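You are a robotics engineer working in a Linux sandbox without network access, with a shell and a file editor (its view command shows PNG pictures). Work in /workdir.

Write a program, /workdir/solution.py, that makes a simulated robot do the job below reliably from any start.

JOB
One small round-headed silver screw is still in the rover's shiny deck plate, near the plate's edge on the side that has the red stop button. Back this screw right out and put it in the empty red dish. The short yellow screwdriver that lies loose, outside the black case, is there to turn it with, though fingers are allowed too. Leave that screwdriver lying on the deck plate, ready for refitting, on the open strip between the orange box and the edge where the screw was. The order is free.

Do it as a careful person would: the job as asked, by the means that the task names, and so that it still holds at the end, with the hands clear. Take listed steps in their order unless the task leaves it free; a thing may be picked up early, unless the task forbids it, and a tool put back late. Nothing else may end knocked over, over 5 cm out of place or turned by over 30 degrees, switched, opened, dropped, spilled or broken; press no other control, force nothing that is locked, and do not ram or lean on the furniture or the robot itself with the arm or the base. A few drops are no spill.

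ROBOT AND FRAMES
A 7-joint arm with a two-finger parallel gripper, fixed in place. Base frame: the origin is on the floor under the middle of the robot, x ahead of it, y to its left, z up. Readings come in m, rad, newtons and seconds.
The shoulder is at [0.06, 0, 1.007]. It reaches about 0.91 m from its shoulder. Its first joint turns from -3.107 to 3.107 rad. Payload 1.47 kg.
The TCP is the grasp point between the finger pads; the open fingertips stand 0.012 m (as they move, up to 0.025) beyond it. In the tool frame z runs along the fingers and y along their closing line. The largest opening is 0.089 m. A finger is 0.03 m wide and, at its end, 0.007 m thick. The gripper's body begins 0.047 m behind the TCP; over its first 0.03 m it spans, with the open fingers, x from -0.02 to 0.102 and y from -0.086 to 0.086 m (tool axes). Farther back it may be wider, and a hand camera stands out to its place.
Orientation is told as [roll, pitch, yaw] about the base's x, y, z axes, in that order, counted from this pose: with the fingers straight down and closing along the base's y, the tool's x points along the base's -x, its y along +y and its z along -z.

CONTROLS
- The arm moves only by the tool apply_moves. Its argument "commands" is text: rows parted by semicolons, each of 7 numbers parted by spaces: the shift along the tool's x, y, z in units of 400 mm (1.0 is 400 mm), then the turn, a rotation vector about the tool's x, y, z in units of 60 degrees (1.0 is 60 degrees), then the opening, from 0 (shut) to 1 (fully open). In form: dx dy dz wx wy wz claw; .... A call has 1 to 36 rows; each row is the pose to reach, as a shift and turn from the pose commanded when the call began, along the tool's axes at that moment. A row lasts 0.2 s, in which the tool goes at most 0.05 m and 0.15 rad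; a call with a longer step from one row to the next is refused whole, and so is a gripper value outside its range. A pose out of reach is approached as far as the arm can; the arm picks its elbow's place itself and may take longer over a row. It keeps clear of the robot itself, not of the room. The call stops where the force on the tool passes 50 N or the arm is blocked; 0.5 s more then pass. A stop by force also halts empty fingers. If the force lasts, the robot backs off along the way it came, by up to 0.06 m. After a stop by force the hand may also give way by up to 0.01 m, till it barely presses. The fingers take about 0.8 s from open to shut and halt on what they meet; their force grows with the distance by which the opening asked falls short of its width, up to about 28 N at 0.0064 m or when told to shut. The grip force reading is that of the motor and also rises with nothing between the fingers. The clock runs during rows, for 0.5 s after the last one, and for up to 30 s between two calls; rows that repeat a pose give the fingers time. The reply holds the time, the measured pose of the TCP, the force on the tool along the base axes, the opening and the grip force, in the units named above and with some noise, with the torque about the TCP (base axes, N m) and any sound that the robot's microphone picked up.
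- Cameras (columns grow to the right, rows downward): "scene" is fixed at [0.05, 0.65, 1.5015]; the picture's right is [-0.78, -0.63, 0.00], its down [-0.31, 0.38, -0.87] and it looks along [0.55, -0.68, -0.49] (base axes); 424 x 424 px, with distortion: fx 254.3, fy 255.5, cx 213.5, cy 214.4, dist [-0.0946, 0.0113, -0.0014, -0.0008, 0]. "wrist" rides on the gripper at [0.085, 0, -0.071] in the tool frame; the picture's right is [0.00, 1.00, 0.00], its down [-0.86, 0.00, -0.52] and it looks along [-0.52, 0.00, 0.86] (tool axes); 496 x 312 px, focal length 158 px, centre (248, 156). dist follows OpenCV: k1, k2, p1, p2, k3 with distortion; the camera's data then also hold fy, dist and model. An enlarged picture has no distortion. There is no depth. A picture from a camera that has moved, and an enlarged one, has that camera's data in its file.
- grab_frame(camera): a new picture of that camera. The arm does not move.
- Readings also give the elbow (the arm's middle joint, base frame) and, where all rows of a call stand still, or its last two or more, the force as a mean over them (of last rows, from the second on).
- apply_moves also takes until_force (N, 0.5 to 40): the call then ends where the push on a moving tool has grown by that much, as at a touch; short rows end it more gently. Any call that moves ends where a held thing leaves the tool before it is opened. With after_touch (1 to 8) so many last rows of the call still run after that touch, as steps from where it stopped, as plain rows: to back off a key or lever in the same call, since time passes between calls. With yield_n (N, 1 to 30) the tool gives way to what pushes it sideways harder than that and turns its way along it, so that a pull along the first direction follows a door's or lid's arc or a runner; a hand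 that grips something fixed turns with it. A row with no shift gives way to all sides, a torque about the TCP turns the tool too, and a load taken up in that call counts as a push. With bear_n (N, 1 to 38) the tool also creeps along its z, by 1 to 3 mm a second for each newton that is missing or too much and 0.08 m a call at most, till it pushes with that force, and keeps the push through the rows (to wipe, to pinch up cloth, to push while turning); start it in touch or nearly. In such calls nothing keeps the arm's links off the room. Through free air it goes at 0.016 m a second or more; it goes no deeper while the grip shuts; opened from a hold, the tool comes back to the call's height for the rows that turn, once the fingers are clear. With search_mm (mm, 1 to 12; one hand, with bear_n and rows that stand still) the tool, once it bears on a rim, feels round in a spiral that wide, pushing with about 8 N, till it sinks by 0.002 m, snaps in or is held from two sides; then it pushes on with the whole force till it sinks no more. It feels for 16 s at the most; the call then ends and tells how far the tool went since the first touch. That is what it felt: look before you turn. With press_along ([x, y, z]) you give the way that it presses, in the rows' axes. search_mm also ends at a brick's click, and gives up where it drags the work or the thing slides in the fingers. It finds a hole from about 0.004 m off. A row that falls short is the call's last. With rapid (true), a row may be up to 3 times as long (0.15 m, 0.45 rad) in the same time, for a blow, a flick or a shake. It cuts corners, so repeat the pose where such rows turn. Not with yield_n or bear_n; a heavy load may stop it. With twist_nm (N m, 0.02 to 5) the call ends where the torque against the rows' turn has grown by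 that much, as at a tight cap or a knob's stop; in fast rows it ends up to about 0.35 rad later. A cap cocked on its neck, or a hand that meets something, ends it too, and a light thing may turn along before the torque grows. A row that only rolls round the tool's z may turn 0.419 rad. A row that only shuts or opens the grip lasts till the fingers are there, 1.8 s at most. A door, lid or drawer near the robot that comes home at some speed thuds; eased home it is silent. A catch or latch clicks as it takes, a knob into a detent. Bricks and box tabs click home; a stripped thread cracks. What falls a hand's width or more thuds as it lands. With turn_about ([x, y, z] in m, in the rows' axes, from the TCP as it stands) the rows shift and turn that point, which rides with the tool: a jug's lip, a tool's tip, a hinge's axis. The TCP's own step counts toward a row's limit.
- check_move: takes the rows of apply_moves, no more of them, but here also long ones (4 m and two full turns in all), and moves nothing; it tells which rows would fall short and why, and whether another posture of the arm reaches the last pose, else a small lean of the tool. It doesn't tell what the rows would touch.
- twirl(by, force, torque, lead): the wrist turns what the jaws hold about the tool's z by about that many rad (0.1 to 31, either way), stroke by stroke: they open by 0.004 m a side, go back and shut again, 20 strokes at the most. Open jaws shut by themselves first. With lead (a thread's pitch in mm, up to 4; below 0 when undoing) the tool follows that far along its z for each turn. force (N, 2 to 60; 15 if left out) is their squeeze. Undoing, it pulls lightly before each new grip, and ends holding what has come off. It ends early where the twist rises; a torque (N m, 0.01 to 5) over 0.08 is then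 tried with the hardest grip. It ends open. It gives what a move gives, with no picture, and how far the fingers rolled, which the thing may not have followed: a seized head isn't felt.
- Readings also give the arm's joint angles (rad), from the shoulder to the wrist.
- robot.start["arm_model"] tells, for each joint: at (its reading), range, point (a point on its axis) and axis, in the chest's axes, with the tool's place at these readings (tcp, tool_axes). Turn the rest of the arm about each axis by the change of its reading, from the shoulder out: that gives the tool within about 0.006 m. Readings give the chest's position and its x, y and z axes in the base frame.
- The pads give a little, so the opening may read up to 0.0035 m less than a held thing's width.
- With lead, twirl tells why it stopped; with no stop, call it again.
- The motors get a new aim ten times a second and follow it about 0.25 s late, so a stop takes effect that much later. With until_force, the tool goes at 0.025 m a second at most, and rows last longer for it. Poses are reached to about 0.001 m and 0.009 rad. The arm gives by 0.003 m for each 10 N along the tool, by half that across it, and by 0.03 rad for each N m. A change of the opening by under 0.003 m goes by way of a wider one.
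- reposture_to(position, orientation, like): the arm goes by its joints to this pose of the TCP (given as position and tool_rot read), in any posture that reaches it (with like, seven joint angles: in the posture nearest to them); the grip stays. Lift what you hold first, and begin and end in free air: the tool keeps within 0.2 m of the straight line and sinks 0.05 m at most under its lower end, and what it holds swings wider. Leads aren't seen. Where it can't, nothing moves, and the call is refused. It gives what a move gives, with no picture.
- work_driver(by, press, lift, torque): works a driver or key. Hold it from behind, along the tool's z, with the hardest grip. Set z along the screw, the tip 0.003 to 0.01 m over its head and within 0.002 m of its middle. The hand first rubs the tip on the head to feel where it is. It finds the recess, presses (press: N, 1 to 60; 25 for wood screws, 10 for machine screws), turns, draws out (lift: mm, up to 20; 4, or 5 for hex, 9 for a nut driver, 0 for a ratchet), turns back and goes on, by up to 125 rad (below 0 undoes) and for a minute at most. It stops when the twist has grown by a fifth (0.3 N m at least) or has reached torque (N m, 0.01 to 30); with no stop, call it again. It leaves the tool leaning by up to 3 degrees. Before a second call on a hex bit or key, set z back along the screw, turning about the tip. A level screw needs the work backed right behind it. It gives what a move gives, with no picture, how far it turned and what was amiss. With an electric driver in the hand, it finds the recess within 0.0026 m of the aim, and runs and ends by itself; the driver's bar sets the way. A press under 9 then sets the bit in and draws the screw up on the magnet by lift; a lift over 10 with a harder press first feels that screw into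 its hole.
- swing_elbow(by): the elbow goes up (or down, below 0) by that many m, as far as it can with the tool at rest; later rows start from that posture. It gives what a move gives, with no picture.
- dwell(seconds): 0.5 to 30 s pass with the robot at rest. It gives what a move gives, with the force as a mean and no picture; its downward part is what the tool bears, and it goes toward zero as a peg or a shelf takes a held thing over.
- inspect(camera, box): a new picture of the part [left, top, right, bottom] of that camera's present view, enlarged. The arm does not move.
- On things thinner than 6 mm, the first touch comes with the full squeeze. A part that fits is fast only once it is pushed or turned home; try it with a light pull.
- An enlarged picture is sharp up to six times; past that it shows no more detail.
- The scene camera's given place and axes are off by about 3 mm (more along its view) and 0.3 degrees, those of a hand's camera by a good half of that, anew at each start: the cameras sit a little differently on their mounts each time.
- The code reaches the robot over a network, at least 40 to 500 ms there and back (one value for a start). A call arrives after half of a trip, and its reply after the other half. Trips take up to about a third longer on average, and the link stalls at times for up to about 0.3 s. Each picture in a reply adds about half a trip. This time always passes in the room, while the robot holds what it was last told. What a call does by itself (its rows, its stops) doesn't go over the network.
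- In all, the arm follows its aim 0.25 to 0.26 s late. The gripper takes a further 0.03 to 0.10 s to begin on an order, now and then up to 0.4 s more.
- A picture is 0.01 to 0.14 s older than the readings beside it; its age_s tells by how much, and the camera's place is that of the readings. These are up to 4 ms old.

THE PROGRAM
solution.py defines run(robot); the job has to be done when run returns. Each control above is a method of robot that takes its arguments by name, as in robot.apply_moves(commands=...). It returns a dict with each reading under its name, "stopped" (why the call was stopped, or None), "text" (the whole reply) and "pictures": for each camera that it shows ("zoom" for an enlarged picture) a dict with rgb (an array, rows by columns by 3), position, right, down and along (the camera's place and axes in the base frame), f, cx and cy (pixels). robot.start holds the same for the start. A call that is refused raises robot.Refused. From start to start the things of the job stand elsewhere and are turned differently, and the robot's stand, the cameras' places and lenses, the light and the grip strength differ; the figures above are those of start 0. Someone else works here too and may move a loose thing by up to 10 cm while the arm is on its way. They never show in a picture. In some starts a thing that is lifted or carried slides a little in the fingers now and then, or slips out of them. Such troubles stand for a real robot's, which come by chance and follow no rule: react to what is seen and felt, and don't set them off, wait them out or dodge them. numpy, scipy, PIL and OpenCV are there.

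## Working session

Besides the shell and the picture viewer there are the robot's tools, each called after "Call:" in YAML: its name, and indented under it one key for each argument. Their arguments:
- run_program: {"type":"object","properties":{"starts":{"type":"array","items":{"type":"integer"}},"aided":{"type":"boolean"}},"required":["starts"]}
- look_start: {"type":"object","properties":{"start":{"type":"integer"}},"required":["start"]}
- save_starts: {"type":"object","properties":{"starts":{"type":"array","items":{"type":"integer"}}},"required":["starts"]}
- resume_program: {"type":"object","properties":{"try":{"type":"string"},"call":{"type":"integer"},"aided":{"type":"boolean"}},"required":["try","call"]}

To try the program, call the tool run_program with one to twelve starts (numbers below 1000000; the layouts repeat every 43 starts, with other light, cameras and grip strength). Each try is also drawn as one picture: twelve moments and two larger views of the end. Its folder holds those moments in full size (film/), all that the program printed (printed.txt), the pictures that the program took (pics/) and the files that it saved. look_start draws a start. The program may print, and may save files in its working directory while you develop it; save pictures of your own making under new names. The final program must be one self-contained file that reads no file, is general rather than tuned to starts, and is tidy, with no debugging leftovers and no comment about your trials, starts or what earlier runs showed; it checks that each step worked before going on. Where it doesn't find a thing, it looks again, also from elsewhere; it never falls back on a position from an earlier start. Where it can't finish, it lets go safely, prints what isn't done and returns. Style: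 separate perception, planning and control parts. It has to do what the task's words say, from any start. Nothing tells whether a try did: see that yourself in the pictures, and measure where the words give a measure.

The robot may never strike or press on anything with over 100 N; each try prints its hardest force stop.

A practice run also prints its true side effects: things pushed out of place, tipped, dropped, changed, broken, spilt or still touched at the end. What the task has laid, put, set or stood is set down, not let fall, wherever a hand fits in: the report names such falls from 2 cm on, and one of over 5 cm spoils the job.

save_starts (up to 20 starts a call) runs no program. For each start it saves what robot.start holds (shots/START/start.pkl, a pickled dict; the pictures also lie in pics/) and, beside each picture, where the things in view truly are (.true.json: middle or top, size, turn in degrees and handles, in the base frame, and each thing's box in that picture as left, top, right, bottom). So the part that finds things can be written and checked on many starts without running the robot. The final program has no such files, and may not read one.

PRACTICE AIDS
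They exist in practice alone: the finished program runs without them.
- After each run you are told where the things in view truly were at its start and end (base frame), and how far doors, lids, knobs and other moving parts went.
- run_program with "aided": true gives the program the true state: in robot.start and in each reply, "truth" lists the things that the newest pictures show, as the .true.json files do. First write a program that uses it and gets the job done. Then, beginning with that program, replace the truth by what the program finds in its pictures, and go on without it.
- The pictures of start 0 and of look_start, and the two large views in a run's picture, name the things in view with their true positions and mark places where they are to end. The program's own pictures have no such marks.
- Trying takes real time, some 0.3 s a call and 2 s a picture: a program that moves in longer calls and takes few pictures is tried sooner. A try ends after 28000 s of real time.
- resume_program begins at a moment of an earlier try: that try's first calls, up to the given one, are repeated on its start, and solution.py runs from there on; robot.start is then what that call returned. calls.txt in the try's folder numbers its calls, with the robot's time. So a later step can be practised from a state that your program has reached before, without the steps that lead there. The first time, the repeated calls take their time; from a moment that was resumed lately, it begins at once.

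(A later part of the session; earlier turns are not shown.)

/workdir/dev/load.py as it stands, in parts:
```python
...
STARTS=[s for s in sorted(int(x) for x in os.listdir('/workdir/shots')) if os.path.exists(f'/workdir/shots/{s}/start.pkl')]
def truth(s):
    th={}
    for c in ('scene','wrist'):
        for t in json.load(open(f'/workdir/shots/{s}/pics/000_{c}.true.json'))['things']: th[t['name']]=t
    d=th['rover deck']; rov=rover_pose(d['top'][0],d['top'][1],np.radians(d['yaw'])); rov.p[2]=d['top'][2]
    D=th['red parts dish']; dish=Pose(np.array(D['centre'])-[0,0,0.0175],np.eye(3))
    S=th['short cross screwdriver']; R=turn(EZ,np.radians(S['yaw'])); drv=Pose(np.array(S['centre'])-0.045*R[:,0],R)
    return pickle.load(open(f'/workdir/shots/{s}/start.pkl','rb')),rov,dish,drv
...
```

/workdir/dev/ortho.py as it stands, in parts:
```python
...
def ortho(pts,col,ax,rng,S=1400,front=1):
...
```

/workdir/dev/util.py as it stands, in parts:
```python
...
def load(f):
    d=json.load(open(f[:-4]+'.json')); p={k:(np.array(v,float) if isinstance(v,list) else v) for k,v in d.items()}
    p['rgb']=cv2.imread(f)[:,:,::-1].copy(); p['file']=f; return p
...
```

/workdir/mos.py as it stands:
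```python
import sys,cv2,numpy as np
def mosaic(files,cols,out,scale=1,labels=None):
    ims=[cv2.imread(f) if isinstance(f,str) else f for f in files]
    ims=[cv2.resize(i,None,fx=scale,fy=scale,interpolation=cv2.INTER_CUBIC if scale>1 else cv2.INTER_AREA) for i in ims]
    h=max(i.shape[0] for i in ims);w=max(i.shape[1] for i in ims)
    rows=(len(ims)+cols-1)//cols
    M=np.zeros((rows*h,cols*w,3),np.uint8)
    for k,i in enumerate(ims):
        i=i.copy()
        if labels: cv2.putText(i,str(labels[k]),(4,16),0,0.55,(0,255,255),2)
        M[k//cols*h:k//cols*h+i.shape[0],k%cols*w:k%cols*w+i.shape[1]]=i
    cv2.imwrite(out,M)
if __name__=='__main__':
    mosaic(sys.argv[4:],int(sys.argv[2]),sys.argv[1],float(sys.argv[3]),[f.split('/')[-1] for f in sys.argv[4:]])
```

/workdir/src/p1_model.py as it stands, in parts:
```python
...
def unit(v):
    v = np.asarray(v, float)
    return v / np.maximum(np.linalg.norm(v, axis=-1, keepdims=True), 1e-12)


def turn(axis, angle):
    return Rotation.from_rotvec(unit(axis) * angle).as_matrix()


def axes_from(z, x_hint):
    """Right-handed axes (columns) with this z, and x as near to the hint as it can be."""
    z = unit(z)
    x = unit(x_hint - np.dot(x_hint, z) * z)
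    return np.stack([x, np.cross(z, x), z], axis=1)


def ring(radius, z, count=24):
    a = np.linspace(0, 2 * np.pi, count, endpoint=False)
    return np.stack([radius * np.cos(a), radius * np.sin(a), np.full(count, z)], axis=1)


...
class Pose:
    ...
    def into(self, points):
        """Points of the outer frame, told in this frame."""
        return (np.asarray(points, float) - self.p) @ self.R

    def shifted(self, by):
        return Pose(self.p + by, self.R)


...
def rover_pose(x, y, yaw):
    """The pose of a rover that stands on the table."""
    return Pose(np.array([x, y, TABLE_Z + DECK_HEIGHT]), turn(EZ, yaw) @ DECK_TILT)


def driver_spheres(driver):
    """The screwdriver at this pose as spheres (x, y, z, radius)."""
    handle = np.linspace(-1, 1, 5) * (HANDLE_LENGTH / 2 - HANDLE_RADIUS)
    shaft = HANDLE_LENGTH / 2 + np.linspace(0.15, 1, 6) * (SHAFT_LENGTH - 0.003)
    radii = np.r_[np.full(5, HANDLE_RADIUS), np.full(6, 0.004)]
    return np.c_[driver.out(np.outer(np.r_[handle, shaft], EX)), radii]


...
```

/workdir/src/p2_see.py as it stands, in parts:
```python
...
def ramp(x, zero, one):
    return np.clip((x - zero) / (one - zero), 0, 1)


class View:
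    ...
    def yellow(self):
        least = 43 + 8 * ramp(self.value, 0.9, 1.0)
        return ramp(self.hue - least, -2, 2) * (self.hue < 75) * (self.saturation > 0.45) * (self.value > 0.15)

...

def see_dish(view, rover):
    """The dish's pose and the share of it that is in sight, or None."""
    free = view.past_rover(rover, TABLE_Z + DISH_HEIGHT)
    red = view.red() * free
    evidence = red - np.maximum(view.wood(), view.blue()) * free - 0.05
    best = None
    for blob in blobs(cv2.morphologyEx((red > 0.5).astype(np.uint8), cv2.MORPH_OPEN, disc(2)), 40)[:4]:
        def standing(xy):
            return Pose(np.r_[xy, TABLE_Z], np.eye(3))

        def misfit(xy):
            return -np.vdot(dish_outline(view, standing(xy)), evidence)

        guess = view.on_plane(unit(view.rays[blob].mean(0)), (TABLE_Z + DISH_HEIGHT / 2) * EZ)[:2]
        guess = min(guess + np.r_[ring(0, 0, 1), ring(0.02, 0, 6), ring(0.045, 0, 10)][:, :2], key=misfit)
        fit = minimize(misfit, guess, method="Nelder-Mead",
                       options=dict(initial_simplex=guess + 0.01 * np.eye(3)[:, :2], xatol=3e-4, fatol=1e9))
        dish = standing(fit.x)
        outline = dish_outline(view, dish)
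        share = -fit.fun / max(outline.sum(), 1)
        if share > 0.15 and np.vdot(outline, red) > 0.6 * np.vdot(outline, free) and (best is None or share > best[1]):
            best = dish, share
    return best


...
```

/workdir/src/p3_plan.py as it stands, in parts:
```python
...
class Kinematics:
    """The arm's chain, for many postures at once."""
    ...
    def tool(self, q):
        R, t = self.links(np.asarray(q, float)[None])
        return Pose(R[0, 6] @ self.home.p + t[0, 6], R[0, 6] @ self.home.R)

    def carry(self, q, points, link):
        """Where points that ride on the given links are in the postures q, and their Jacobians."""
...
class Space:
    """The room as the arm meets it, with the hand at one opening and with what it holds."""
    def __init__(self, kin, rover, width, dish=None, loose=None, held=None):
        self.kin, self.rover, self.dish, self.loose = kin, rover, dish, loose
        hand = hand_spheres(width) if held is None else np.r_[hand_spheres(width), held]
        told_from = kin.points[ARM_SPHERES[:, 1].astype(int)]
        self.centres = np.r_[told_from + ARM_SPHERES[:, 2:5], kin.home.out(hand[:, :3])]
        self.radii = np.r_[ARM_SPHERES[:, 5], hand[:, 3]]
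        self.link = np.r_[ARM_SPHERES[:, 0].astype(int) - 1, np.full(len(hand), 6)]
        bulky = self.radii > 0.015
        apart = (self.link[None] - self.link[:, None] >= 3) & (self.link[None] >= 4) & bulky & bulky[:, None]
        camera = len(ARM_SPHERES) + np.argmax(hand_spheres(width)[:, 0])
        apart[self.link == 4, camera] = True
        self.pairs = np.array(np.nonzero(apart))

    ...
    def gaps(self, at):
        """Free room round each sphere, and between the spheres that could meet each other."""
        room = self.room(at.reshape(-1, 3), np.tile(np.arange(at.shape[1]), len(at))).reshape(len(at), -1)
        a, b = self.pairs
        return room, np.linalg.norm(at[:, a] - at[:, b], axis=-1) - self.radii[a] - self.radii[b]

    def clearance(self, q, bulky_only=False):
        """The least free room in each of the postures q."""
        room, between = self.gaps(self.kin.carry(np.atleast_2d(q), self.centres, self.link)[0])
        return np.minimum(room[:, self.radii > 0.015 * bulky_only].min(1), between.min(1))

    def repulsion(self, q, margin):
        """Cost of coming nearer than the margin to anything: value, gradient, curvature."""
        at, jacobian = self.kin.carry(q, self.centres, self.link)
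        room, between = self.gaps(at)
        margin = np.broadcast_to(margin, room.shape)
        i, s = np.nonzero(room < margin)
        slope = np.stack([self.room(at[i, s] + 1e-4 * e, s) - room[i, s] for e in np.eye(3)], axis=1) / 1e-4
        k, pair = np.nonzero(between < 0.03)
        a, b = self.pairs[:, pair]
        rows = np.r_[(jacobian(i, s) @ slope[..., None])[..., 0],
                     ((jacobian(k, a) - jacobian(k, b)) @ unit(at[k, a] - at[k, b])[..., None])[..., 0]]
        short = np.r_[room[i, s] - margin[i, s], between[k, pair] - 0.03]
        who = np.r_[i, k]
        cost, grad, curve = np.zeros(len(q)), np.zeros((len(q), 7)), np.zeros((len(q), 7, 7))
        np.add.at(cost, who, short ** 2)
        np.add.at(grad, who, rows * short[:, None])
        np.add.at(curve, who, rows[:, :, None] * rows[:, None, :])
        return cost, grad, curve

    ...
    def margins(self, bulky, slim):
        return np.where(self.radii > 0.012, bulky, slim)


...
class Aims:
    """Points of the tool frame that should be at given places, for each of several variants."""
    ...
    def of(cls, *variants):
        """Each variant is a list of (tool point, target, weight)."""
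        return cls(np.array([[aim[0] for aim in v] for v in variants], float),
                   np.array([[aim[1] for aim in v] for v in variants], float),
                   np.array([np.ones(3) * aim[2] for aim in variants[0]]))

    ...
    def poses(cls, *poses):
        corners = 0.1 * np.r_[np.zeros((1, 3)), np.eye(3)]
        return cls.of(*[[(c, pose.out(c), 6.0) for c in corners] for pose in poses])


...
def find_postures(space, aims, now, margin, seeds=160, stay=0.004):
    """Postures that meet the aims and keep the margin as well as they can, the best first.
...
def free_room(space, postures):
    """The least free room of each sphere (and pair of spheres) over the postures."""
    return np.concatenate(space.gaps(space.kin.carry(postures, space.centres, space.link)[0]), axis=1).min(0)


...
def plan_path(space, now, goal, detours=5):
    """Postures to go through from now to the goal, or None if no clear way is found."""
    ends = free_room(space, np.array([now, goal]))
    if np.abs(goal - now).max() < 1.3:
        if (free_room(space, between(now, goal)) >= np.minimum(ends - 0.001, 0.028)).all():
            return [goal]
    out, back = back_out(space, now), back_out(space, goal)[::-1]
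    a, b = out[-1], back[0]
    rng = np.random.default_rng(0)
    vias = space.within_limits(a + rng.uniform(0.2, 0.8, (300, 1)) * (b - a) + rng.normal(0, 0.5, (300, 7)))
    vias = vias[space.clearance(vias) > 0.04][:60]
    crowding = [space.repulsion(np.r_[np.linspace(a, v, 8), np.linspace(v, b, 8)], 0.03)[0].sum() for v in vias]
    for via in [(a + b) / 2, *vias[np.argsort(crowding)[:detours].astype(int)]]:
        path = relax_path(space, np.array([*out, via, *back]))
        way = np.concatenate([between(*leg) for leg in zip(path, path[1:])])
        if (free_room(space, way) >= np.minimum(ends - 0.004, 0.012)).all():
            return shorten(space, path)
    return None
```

```bash
cd /workdir; python3 - <<'E'
s=open('src/p2_see.py').read()
s=s.replace("least = 43 + 8 * ramp(self.value, 0.9, 1.0)\n","least = 42 + 9 * ramp(self.value, 0.9, 1.0) * ramp(self.saturation, 0.8, 0.65)\n")
s=s.replace('''        dish = standing(fit.x)
        outline''','''        dish = standing(fit.x)
        if not within_work_area(rover, dish.p):
            continue
        outline''')
s=s.replace('''def see_dish(''','''def within_work_area(rover, point):
    x, y, _ = rover.into(point)
    return -0.7 < x < 0.6 and -0.45 < y < 0.35


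def see_dish(''')
open('src/p2_see.py','w').write(s)

s=open('src/p3_plan.py').read()
s=s.replace('''        short = np.r_[room[i, s] - margin[i, s], between[k, pair] - 0.03]
        who = np.r_[i, k]
''','''        short = np.r_[room[i, s] - margin[i, s], between[k, pair] - 0.03]
        deep = np.minimum(short + 0.55 * np.r_[np.minimum(margin[i, s], 0.03) * -1 / 1.1 + margin[i, s] / 0.55, np.full(len(k), 0.03)], 0)
        short, rows = short + 3 * deep, rows * (1 + 3 * (deep < 0))[:, None]
        who = np.r_[i, k]
''')
s=s.replace('''        short = np.r_[room[i, s] - margin[i, s], between[k, pair] - 0.03]
        deep = np.minimum(short + 0.55 * np.r_[np.minimum(margin[i, s], 0.03) * -1 / 1.1 + margin[i, s] / 0.55, np.full(len(k), 0.03)], 0)
        short, rows = short + 3 * deep, rows * (1 + 3 * (deep < 0))[:, None]
''','''        have, want = np.r_[room[i, s], between[k, pair]], np.r_[margin[i, s], np.full(len(k), 0.03)]
        tight = np.minimum(have - np.minimum(want / 2, 0.015), 0)
        short, rows = have - want + 3 * tight, rows * (1 + 3 * (tight < 0))[:, None]
''')
s=s.replace("        if (free_room(space, way) >= np.minimum(ends - 0.004, 0.012)).all():","        if (free_room(space, way) >= np.minimum(ends - 0.004, np.clip(ends.min() - 0.004, 0.005, 0.012))).all():")
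s=s.replace('''    def clearance(self, q, bulky_only=False):
        """The least free room in each of the postures q."""
        room, between = self.gaps(self.kin.carry(np.atleast_2d(q), self.centres, self.link)[0])
        return np.minimum(room[:, self.radii > 0.015 * bulky_only].min(1), between.min(1))
''','''    def clearance(self, q, bulky_only=False):
        """The least free room in each of the postures q, if asked for without the slim fingertips."""
        room, between = self.gaps(self.kin.carry(np.atleast_2d(q), self.centres, self.link)[0])
        return np.minimum(room[:, self.bulky | (not bulky_only)].min(1), between.min(1))

    def hand_crowding(self, tool, margin):
        """How badly the hand alone falls short of the margin at this pose."""
        hand = np.flatnonzero(self.link == 6)
        room = self.room(tool.out(self.kin.home.into(self.centres[hand])), hand)
        return (np.maximum(margin[hand] - room, 0) ** 2).sum()
''')
s=s.replace('''        bulky = self.radii > 0.015
''','''        self.bulky = bulky = self.radii > 0.012
''').replace("np.where(self.radii > 0.012, bulky, slim)","np.where(self.bulky, bulky, slim)")
s+='''

def posture_near(space, tool, q):
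    """The posture for this pose of the tool that is nearest to q and keeps room round the arm."""
    return find_postures(space, Aims.poses(tool), q, space.margins(0.025, -1), seeds=0, stay=0.01)[0].q


def reaches(space, q, tool):
    at = space.kin.tool(q)
    return np.linalg.norm(at.p - tool.p) < 0.002 and np.abs(at.R - tool.R).max() < 0.02


def plan_look(space, now, eye, target, offset=0.25):
    """Postures that bring the hand's camera near to eye, with the target in plain sight."""
    sight = unit(EYE.R[:, 2] - offset * EYE.R[:, 1])
    aims = Aims.of([(EYE.p, eye, 0.5), (EYE.p + np.linalg.norm(target - eye) * sight, target, 1.0)])
    found = find_postures(space, aims, now, 0.045, seeds=60, stay=0.008)
    return [f.q for f in found if space.clearance(f.q) > 0.025][:4]


STROKE, SCREW_GRIP, SCREW_HOVER = 1.2, 0.0185, 0.06
SCREW_IN_HAND = np.array([[0, 0, SCREW_GRIP + z, r] for z, r in ((0.004, 0.0045), (0.012, 0.003), (0.019, 0.003))])


def plan_strokes(space, now, top):
    """Postures over the screw from which the wrist can undo it by a stroke without touching anything."""
    up = space.rover.R[:, 2]
    grips = [Pose(top + SCREW_GRIP * up, axes_from(-up, space.rover.R @ side)) for side in ring(1, 0, 24)]
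    sweep = np.outer(np.linspace(0.5, -0.5, 13) * STROKE, np.eye(7)[6])
    options = []
    for f in find_postures(space, Aims.poses(*grips), now, space.margins(0.03, -1), seeds=240):
        room = space.clearance(f.q + sweep, bulky_only=True).min()
        spare = space.kin.limits[6, 1] - abs(f.q[6]) - STROKE / 2
        if room > 0.006 and spare > 0.3 and reaches(space, f.q, grips[f.variant]):
            options.append((f.cost + 4 * max(0.025 - room, 0) ** 2, f.q + sweep[0]))
    options.sort(key=lambda option: option[0])
    return [posture_near(space, space.kin.tool(q).shifted((SCREW_HOVER - SCREW_GRIP) * up), q) for _, q in options[:4]]


def drop_aims(dish, height, firmness):
    """The screw's middle at this height in the dish; the jaws side by side, so that it falls free."""
    middle, target = np.array([0, 0, SCREW_GRIP + SCREW_LENGTH / 2]), dish.out([0, 0, height])
    return Aims.of([(middle, target, [0.6, 0.6, firmness]), (middle + 0.1 * EY, target, [0, 0, 0.15]),
                    (middle - 0.1 * EZ, target + 0.1 * EZ, 0.08)])


def screw_over_dish(space, q):
    """How far the held screw's middle is from the dish's axis, and how high over its floor."""
    x, y, z = space.dish.into(space.kin.tool(q).out([0, 0, SCREW_GRIP + SCREW_LENGTH / 2]))
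    return np.hypot(x, y), z - DISH_FLOOR


def plan_hover(space, now, seeds):
    """Postures that hold the screw just over the rim's height, inside the rim."""
    found = find_postures(space, drop_aims(space.dish, 0.052, 1.5), now, space.margins(0.028, 0.014), seeds)
    return [f.q for f in found if screw_over_dish(space, f.q)[0] < DISH_FOOT - 0.004
            and screw_over_dish(space, f.q)[1] < 0.065 and abs(space.kin.tool(f.q).R[2, 1]) < 0.6
            and space.clearance(f.q) > 0.004 and space.clearance(f.q, bulky_only=True) > 0.012][:6]


def plan_lowering(space, now):
    """The posture near now that brings the screw as low into the dish as the room allows."""
    best = now
    for height in (0.042, 0.034, 0.026, 0.017):
        q = find_postures(space, drop_aims(space.dish, height, 3.0), best, space.margins(0.02, 0.008), 0, 0.02)[0].q
        way = between(now, q)
        if (screw_over_dish(space, q)[0] > DISH_FOOT - 0.006 or space.clearance(way).min() < 0.003
                or space.clearance(way, bulky_only=True).min() < min(0.012, space.clearance(now, True)[0] - 0.001)):
            break
        best = q
    return best


DRIVER_OPENING, RELEASE_OPENING, APPROACH = 0.036, 0.030, 0.05


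def hand_on_driver(driver, facing, rake, lean):
    """The tool's pose for a grip across the handle, the fingertips just clear of the ground.

    facing: 1 with the camera toward the tip, -1 toward the butt. rake turns the hand about the
    closing line, lean about the screwdriver's axis.
    """
    R = turn(EX, lean) @ axes_from(-EZ, facing * EX) @ turn(EY, rake)
    corners = np.array([[x, y, 0] for x in (-0.013, 0.013) for y in (-0.022, 0.022)])
    depth = (HANDLE_RADIUS - 0.002 + (corners @ R[2]).min()) / -R[2, 2]
    return Pose(driver.out(-0.004 * EX - R[:, 2] * (FINGER_REACH - max(depth, 0.003))), driver.R @ R)


def laying_poses(rover, held):
    """Poses of the tool that lay the held screwdriver along the strip, each with a cost."""
    options = []
    for heading, x in ((np.pi, 0.010), (0.0, -0.075)):
        for y in (-0.008, -0.016, -0.024):
            lying = Pose(rover.out([x, y, HANDLE_RADIUS]), rover.R @ turn(EZ, heading))
            for lean in np.radians([-24, -16, -8, 0, 8, 16, 24]):
                R = lying.R @ turn(EX, lean) @ held.R.T
                tilt = np.arcsin(R[:, 1] @ rover.R[:, 2])
                options.append((Pose(lying.p - R @ held.p, R), (0.04 * tilt) ** 2 + (0.3 * (y + 0.008)) ** 2))
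    return options


def ranked_by_room(space, options, margin):
    """Options (pose, cost, ...) with the hand's lack of room added to the cost, the best first."""
    return sorted(((pose, cost + space.hand_crowding(pose, margin), *rest) for pose, cost, *rest in options),
                  key=lambda option: option[1])


def plan_approach(space, now, options, away, margin):
    """Pairs (posture, pose): from the posture, the tool goes straight in to the pose."""
    pairs = []
    for f in find_postures(space, Aims.poses(*[o[0] for o in options]), now, margin, seeds=40 * len(options)):
        pose, cost = options[f.variant][:2]
        if reaches(space, f.q, pose) and space.clearance(f.q, bulky_only=True) > 0.006:
            pairs.append((f.cost + cost, f.q, pose))
    approaches = []
    for _, q, pose in sorted(pairs, key=lambda pair: pair[0])[:4]:
        before = posture_near(space, pose.shifted(away(pose)), q)
        if space.clearance(between(before, q), bulky_only=True).min() > 0.004:
            approaches.append((before, pose))
    return approaches


def relative(outer, inner):
    return Pose(outer.into(inner.p), outer.R.T @ inner.R)


def plan_pick(space, now, driver):
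    """Approaches to grips on the screwdriver with which it can also be laid on the strip."""
    margin = space.margins(0.026, 0.002)
    options = []
    for facing in (1, -1):
        for rake in np.radians([0, 15, -15, 30, -30, 42, -42]):
            held = relative(hand_on_driver(driver, facing, rake, 0), driver)
            laying = ranked_by_room(space, laying_poses(space.rover, held), margin)[0][1]
            options += [(hand_on_driver(driver, facing, rake, lean), laying + (0.015 * rake) ** 2 + (0.05 * lean) ** 2)
                        for lean in np.radians([0, 9, -9])]
    options = ranked_by_room(space, options, margin)
    for some in (options[:4], options[4:12]):
        approaches = plan_approach(space, now, some, lambda pose: -APPROACH * pose.R[:, 2], margin)
        if approaches:
            return approaches
    return []


def plan_laying(space, now, held):
    """Approaches to poses that lay the held screwdriver on the strip."""
    margin = space.margins(0.026, -1)
    options = ranked_by_room(space, laying_poses(space.rover, held), margin)[:6]
    return plan_approach(space, now, options, lambda pose: space.rover.R @ [0, -0.012, 0.03], margin)
'''
open('src/p3_plan.py','w').write(s)
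E
cat > tmp/t.py <<'E'
exec(open('dev/load.py').read())
for s in STARTS:
    st,rov,dish,drv=truth(s); kin=Kinematics(st); now=np.array(st['joint angles']); t=time.time()
    sp=Space(kin,rov,0.02); S=plan_strokes(sp,now,rov.out(SCREW_TOP)); q=S[0]
    x=rov.R.T@kin.tool(q).R[:,0]
    print(s,'stroke',len(S),q.round(2),'yaw %.2f'%np.arctan2(x[0],-x[1]),'room',sp.clearance(q+np.outer(np.linspace(0,-1.2,13),np.eye(7)[6]),True).min().round(3),'path',len(plan_path(sp,now,q) or []),'t %.1f'%(time.time()-t)); t=time.time()
    sp=Space(kin,rov,0.018,dish=dish,loose=driver_spheres(drv),held=SCREW_IN_HAND); H=plan_hover(sp,q,300)
    for h in H:
        p=plan_path(sp,q,h)
        if p: 
            l=plan_lowering(sp,h); P=kin.tool(l); print('   dish',len(H),h.round(2),'legs',len(p),np.round(screw_over_dish(sp,h),3),'->',np.round(screw_over_dish(sp,l),3),'pitch %.0f camup %.2f'%(np.degrees(np.arcsin(-P.R[2,2])),P.R[2,0]),sp.clearance(l),sp.clearance(l,True),'t %.1f'%(time.time()-t)); break
        print('   no path')
    else: print('   DISH FAILED',len(H))
    t=time.time(); sp=Space(kin,rov,DRIVER_OPENING,dish=dish); A=plan_pick(sp,now,drv)
    if not A: print('   PICK FAILED'); continue
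    b,pose=A[0]; held=relative(pose,drv); print('   pick',len(A),b.round(2),'z in drv',drv.R.T@pose.R[:,2],'x',(drv.R.T@pose.R[:,0])[0].round(1),sp.clearance(posture_near(sp,pose,b),True),'legs',len(plan_path(sp,now,b) or []),'t %.1f'%(time.time()-t)); t=time.time()
    sp=Space(kin,rov,RELEASE_OPENING,dish=dish,held=driver_spheres(held)); A=plan_laying(sp,b,held)
    if not A: print('   LAY FAILED'); continue
    c,pose=A[0]; print('   lay',len(A),c.round(2),'z',rov.R.T@pose.R[:,2],'handle',rov.into(pose.out(held.p)),sp.clearance(posture_near(sp,pose,c),True),'legs',len(plan_path(sp,b,c) or []),'t %.1f'%(time.time()-t),flush=True)
E
OMP_NUM_THREADS=1 python3 tmp/t.py
```

```text
0 stroke 3 [ 0.34  0.56 -0.41  0.81  0.29  1.73 -1.42] yaw -1.66 room 0.008 path 1 t 2.3
   dish 6 [ 1.32  1.19 -1.09  2.35  0.44 -0.26 -1.69] legs 7 [0.002 0.048] -> [0.002 0.023] pitch 37 camup -0.77 [0.0125] [0.0125] t 6.3
   pick 4 [ 1.16  0.44 -1.06  2.17  0.8   0.98  0.86] z in drv [-0.2588 -0.     -0.9659] x 1.0 [0.0234] legs 4 t 4.6
   lay 4 [ 0.97  0.2  -0.96  1.62 -0.07  0.97 -1.42] z [ 0.2588  0.3929 -0.8824] handle [ 0.01  -0.024  0.01 ] [0.0213] legs 4 t 5.7
1 stroke 4 [ 2.45 -0.65 -1.68  1.16 -0.65  1.74 -1.2 ] yaw -1.40 room 0.008 path 1 t 2.9
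   dish 5 [ 1.99 -0.8  -1.64  2.45 -1.71  1.02 -1.16] legs 5 [0.001 0.048] -> [0.001 0.013] pitch 64 camup -0.43 [0.0063] [0.02] t 6.6
   pick 4 [ 1.71  0.62 -1.43  2.32 -2.33 -0.91 -2.33] z in drv [ 0.  0. -1.] x 1.0 [0.026] legs 4 t 4.8
   lay 4 [ 1.8  -0.36 -1.56  1.65 -0.38  1.18 -1.29] z [ 0.      0.2756 -0.9613] handle [ 0.01  -0.024  0.01 ] [0.0257] legs 6 t 6.1
2 stroke 4 [ 2.12 -0.41 -1.61  1.44 -0.37  1.59 -1.28] yaw -1.40 room 0.008 path 1 t 2.6
   no path
   DISH FAILED 1
   pick 4 [ 1.95  0.48 -1.65  2.51 -2.44 -0.81 -2.19] z in drv [ 0.  0. -1.] x 1.0 [0.0487] legs 7 t 3.3
   lay 4 [ 1.46 -0.48 -1.17  1.82 -0.49  1.2  -1.19] z [ 0.      0.2756 -0.9613] handle [ 0.01  -0.024  0.01 ] [0.0257] legs 6 t 4.9
3 stroke 2 [ 1.2   0.77 -0.29  0.41  0.31  1.95  2.49] yaw 0.18 room 0.008 path 4 t 2.6
   dish 6 [ 1.43  0.59 -0.48  2.09  1.89  1.19  0.01] legs 6 [0.018 0.047] -> [0.011 0.031] pitch 32 camup -0.78 [0.0069] [0.0125] t 8.3
   pick 4 [ 0.98 -0.26  0.01  2.8   0.19  0.47  0.83] z in drv [ 0.      0.1564 -0.9877] x 1.0 [0.04] legs 3 t 3.7
   lay 4 [ 0.75  0.58  0.41  0.9  -0.02  1.46 -2.06] z [ 0.      0.2588 -0.9659] handle [ 0.01  -0.024  0.01 ] [0.0279] legs 4 t 4.4
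4 stroke 4 [ 2.61 -0.68 -1.71  1.09 -0.69  1.76 -1.12] yaw -1.40 room 0.008 path 1 t 2.9
   dish 6 [ 2.47 -0.75 -2.03  2.38 -2.21  1.39 -0.19] legs 5 [0.003 0.048] -> [0.003 0.031] pitch 34 camup -0.78 [0.0152] [0.0152] t 6.6
   pick 4 [ 1.11  0.35 -0.98  2.22 -2.34 -0.59 -1.66] z in drv [ 0.2588 -0.1511 -0.954 ] x -1.0 [0.0228] legs 4 t 4.8
   lay 4 [ 0.25  0.56 -0.65  0.95 -2.36 -1.36 -1.9 ] z [-0.2588  0.4082 -0.8754] handle [ 0.01  -0.024  0.01 ] [0.0125] legs 6 t 8.1
5 stroke 2 [ 0.41  0.64 -0.46  0.68  0.35  1.78 -1.35] yaw -1.66 room 0.008 path 1 t 2.1
   dish 6 [ 0.69  0.28 -0.39  2.27 -0.93  0.32 -1.43] legs 4 [0.002 0.048] -> [0.001 0.013] pitch 61 camup -0.48 [0.0066] [0.02] t 5.1
   pick 4 [ 1.11 -0.02 -0.57  2.52 -0.02  0.64 -1.12] z in drv [ 0.  0. -1.] x 1.0 [0.0417] legs 3 t 3.2
   lay 4 [ 0.6   0.27 -0.62  1.41  0.23  1.19 -1.59] z [ 0.      0.2756 -0.9613] handle [ 0.01  -0.024  0.01 ] [0.0257] legs 4 t 5.0
6 stroke 1 [-0.85  0.36  0.31  1.1  -0.05  1.61 -1.27] yaw -1.66 room 0.008 path 4 t 2.8
   dish 3 [-0.87  0.32  0.38  2.36 -1.92  0.85 -0.55] legs 4 [0.001 0.048] -> [0.003 0.013] pitch 43 camup -0.73 [0.0092] [0.0191] t 5.1
   pick 4 [-0.42 -0.2   0.22  2.7   0.07  0.63  1.45] z in drv [ 0.  0. -1.] x 1.0 [0.0451] legs 2 t 3.2
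   lay 4 [-0.91  0.11  0.13  1.58  0.06  1.14 -1.57] z [ 0.      0.2756 -0.9613] handle [ 0.01  -0.024  0.01 ] [0.0257] legs 5 t 5.2
7 stroke 4 [ 1.66 -0.69 -1.52  1.26 -0.71  1.75 -1.03] yaw -1.40 room 0.008 path 2 t 3.8
   dish 4 [ 1.3  -0.97 -1.53  2.34 -1.18  1.27 -1.21] legs 4 [0.    0.048] -> [0.    0.014] pitch 87 camup -0.04 [0.0053] [0.0199] t 5.8
   pick 4 [ 0.93  0.55 -1.35  2.29 -2.41 -0.87 -1.82] z in drv [ 0.  0. -1.] x 1.0 [0.0441] legs 4 t 3.8
   lay 4 [ 0.9  -0.4  -1.3   1.75 -0.46  1.19 -1.12] z [ 0.      0.2756 -0.9613] handle [ 0.01  -0.024  0.01 ] [0.0257] legs 7 t 6.5
8 stroke 2 [ 0.29  0.55 -0.3   0.81  0.22  1.72 -1.4 ] yaw -1.66 room 0.008 path 1 t 2.3
   dish 6 [ 0.44  0.23 -0.24  2.33 -0.92  0.29 -1.57] legs 4 [0.001 0.048] -> [0.001 0.013] pitch 64 camup -0.44 [0.0064] [0.02] t 7.1
   pick 4 [ 0.64 -0.2  -0.29  2.71 -0.1   0.63 -0.39] z in drv [ 0.  0. -1.] x 1.0 [0.0258] legs 3 t 4.8
   lay 4 [ 0.22  0.23 -0.26  1.43  0.15  1.18 -1.62] z [ 0.      0.2756 -0.9613] handle [ 0.01  -0.024  0.01 ] [0.0257] legs 4 t 5.3
9 stroke 4 [ 1.14  0.61 -1.1   0.95  0.64  1.81  2.49] yaw 0.18 room 0.008 path 4 t 3.4
   dish 6 [ 1.82  0.66 -1.29  2.32  0.25  0.6   2.25] legs 4 [0.002 0.048] -> [0.001 0.013] pitch 67 camup 0.21 [0.0062] [0.0195] t 6.1
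   pick 2 [ 2.1  -1.23 -1.56  2.41 -1.38  1.03 -2.42] z in drv [-0.2588 -0.1511 -0.954 ] x 1.0 [0.0184] legs 2 t 4.5
   lay 4 [ 2.4  -0.73 -1.4   1.64 -1.03  1.23 -1.23] z [ 0.2588  0.4082 -0.8754] handle [ 0.01  -0.024  0.01 ] [0.022] legs 4 t 5.4
10 stroke 4 [-1.93 -0.82  1.58  0.92  1.03  1.98  2.36] yaw 0.18 room 0.008 path 1 t 2.9
   dish 2 [ 1.4   1.27  0.03  0.91 -1.06  1.93  2.39] legs 6 [0.037 0.05 ] -> [0.037 0.05 ] pitch 12 camup 0.98 [0.0131] [0.0193] t 6.1
   pick 4 [-1.5   0.54  2.05  2.74 -0.69  0.79  1.93] z in drv [ 0.  0. -1.] x 1.0 [0.0317] legs 2 t 3.6
   lay 4 [-0.51  0.94  1.75  1.3  -0.96  1.55 -1.4 ] z [ 0.      0.2756 -0.9613] handle [ 0.01  -0.024  0.01 ] [0.0257] legs 5 t 4.9
11 stroke 2 [-0.07  0.29  0.29  1.2  -0.03  1.59 -1.54] yaw -1.40 room 0.008 path 4 t 3.7
   dish 2 [ 0.68  1.26  0.05  0.57 -0.62  1.13 -1.1 ] legs 4 [0.038 0.053] -> [0.038 0.053] pitch 58 camup -0.41 [0.0175] [0.0175] t 5.9
   pick 4 [ 0.08 -0.05  0.77  2.82  1.36 -0.3   2.42] z in drv [ 0.5   -0.    -0.866] x -0.9 [0.0208] legs 4 t 4.2
   lay 4 [ 0.05  0.15  0.43  1.56 -0.69  1.33 -0.84] z [ 0.5     0.3522 -0.7912] handle [-0.075 -0.024  0.01 ] [0.0083] legs 0 t 7.7Traceback (most recent call last):
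  File "/workdir/tmp/t.py", line 4, in <module>
    sp=Space(kin,rov,0.02); S=plan_strokes(sp,now,rov.out(SCREW_TOP)); q=S[0]
                                                                         ~^^^
IndexError: list index out of range
```

```bash
cd /workdir; cat > tmp/t2.py <<'E'
exec(open('dev/load.py').read())
st,rov,dish,drv=truth(12); kin=Kinematics(st); now=np.array(st['joint angles'])
sp=Space(kin,rov,0.02); up=rov.R[:,2]; top=rov.out(SCREW_TOP); hand=np.flatnonzero((sp.link==6)&sp.bulky); H=kin.home.into(sp.centres[hand])
for yaw in np.arange(-2.2,2.3,0.2):
    P=Pose(top+SCREW_GRIP*up,axes_from(-up,rov.R@[np.sin(yaw),-np.cos(yaw),0])); r=sp.room(P.out(H),hand); print('%.1f %.4f'%(yaw,r.min()),H[r.argmin()],rov.into(P.out(H[r.argmin()])))
grips = [Pose(top + SCREW_GRIP * up, axes_from(-up, rov.R @ side)) for side in ring(1, 0, 24)]
for f in find_postures(sp, Aims.poses(*grips), now, sp.margins(0.03, -1), seeds=240)[:12]: print(f.variant,f.q,f.cost,kin.tool(f.q).p-grips[f.variant].p,reaches(sp,f.q,grips[f.variant]))
from dev.ortho import ortho
C=np.load('tmp/cloud2.npz'); print(list(C.keys())); P=rover_pose(0,0,0).into(C[C.files[0]]); col=C[C.files[1]]
m=(P[:,0]>-0.2)&(P[:,0]<0.16)&(P[:,1]>-0.1)&(P[:,1]<0.09)&(P[:,2]>0.015)
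mosaic([ortho(P[m],col[m],(0,1),((-0.2,0.16),(-0.1,0.12)),2500),ortho(P[m],col[m],(0,2),((-0.2,0.16),(0,0.22)),2500,-1),ortho(P[m&(P[:,0]<0)],col[m&(P[:,0]<0)],(1,2),((-0.1,0.12),(0,0.22)),2500,1),ortho(P[m&(P[:,0]>0)],col[m&(P[:,0]>0)],(1,2),((-0.1,0.12),(0,0.22)),2500,-1)],2,'tmp/a.png')
E
OMP_NUM_THREADS=1 python3 tmp/t2.py
```

```text
-2.2 0.0144 [-0.      0.0432 -0.042 ] [-0.0474 -0.0154  0.0735]
-2.0 0.0104 [-0.      0.0432 -0.042 ] [-0.0548 -0.011   0.0735]
-1.8 0.0078 [-0.      0.0432 -0.042 ] [-0.063  -0.0082  0.0735]
-1.6 0.0068 [-0.      0.0432 -0.042 ] [-0.0715 -0.0071  0.0735]
-1.4 0.0074 [-0.      0.0432 -0.042 ] [-0.0801 -0.0077  0.0735]
-1.2 0.0095 [-0.      0.0432 -0.042 ] [-0.0885 -0.01    0.0735]
-1.0 0.0131 [-0.      0.0432 -0.042 ] [-0.0961 -0.0139  0.0735]
-0.8 0.0159 [-0.042  0.    -0.1  ] [-0.0427 -0.021   0.1315]
-0.6 0.0112 [-0.042  0.    -0.1  ] [-0.0491 -0.0156  0.1315]
-0.4 0.0078 [-0.042  0.    -0.1  ] [-0.0564 -0.0116  0.1315]
-0.2 0.0058 [-0.042  0.    -0.1  ] [-0.0645 -0.0091  0.1315]
0.0 0.0052 [-0.042  0.    -0.1  ] [-0.0728 -0.0083  0.1315]
0.2 0.0058 [-0.042  0.    -0.1  ] [-0.0811 -0.0091  0.1315]
0.4 0.0078 [-0.042  0.    -0.1  ] [-0.0892 -0.0116  0.1315]
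0.6 0.0112 [-0.042  0.    -0.1  ] [-0.0965 -0.0156  0.1315]
0.8 0.0164 [-0.042  0.    -0.1  ] [-0.1029 -0.021   0.1315]
1.0 0.0131 [-0.     -0.0432 -0.042 ] [-0.0495 -0.0139  0.0735]
1.2 0.0095 [-0.     -0.0432 -0.042 ] [-0.0571 -0.01    0.0735]
1.4 0.0074 [-0.     -0.0432 -0.042 ] [-0.0655 -0.0077  0.0735]
1.6 0.0068 [-0.     -0.0432 -0.042 ] [-0.0741 -0.0071  0.0735]
1.8 0.0078 [-0.     -0.0432 -0.042 ] [-0.0826 -0.0082  0.0735]
2.0 0.0104 [-0.     -0.0432 -0.042 ] [-0.0908 -0.011   0.0735]
2.2 0.0145 [-0.     -0.0432 -0.042 ] [-0.0982 -0.0154  0.0735]
9 [ 0.3257  0.8379 -0.0639  0.4023  0.1031  1.8094 -0.4745] 0.000944610411319569 [-0.0012 -0.0002 -0.0013] False
15 [ 0.3209  0.837  -0.0557  0.4019  0.1036  1.8112 -2.0306] 0.0009724306598670435 [-0.0017 -0.0004 -0.0007] False
16 [ 0.2935  0.8396  0.0761  0.3955 -0.0097  1.8135 -2.2647] 0.001028379287166981 [-0.0019 -0.0004 -0.0001] False
16 [ 0.4013  0.8487 -0.4013  0.4001  0.3767  1.8271 -2.3471] 0.001056325523326184 [-0.0019 -0.0004 -0.0001] False
10 [ 0.3146  0.8365 -0.0157  0.4046  0.0653  1.8085 -0.7209] 0.001061920267772324 [-0.0015  0.     -0.0014] False
16 [ 0.1861  0.8604  0.5577  0.4018 -0.3988  1.8284 -2.1817] 0.001067377700827683 [-0.0019 -0.0004 -0.0001] False
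10 [ 0.3979  0.8508 -0.3864  0.3987  0.3653  1.8254 -0.7845] 0.0010761862552396756 [-0.0014 -0.     -0.0015] False
14 [ 0.3002  0.8368  0.036   0.4027  0.0292  1.8104 -1.7535] 0.0011741019456547712 [-0.0019 -0.0002 -0.001 ] False
14 [ 0.3876  0.8452 -0.3436  0.4033  0.3347  1.8227 -1.8192] 0.0011912913321784537 [-0.0019 -0.0002 -0.001 ] False
14 [ 0.211   0.8615  0.4526  0.3859 -0.3108  1.8285 -1.6823] 0.0012005321318490623 [-0.0019 -0.0001 -0.001 ] False
16 [ 0.5063  0.9334 -1.1137  0.3786  0.9962  1.92   -2.4435] 0.0012086497454300187 [-0.0019 -0.0006 -0.0004] False
21 [ 0.343   0.8356 -0.1419  0.402   0.167   1.8115  2.659 ] 0.0012796665989816237 [-0.0015 -0.0005  0.001 ] False
['pts', 'col']
```

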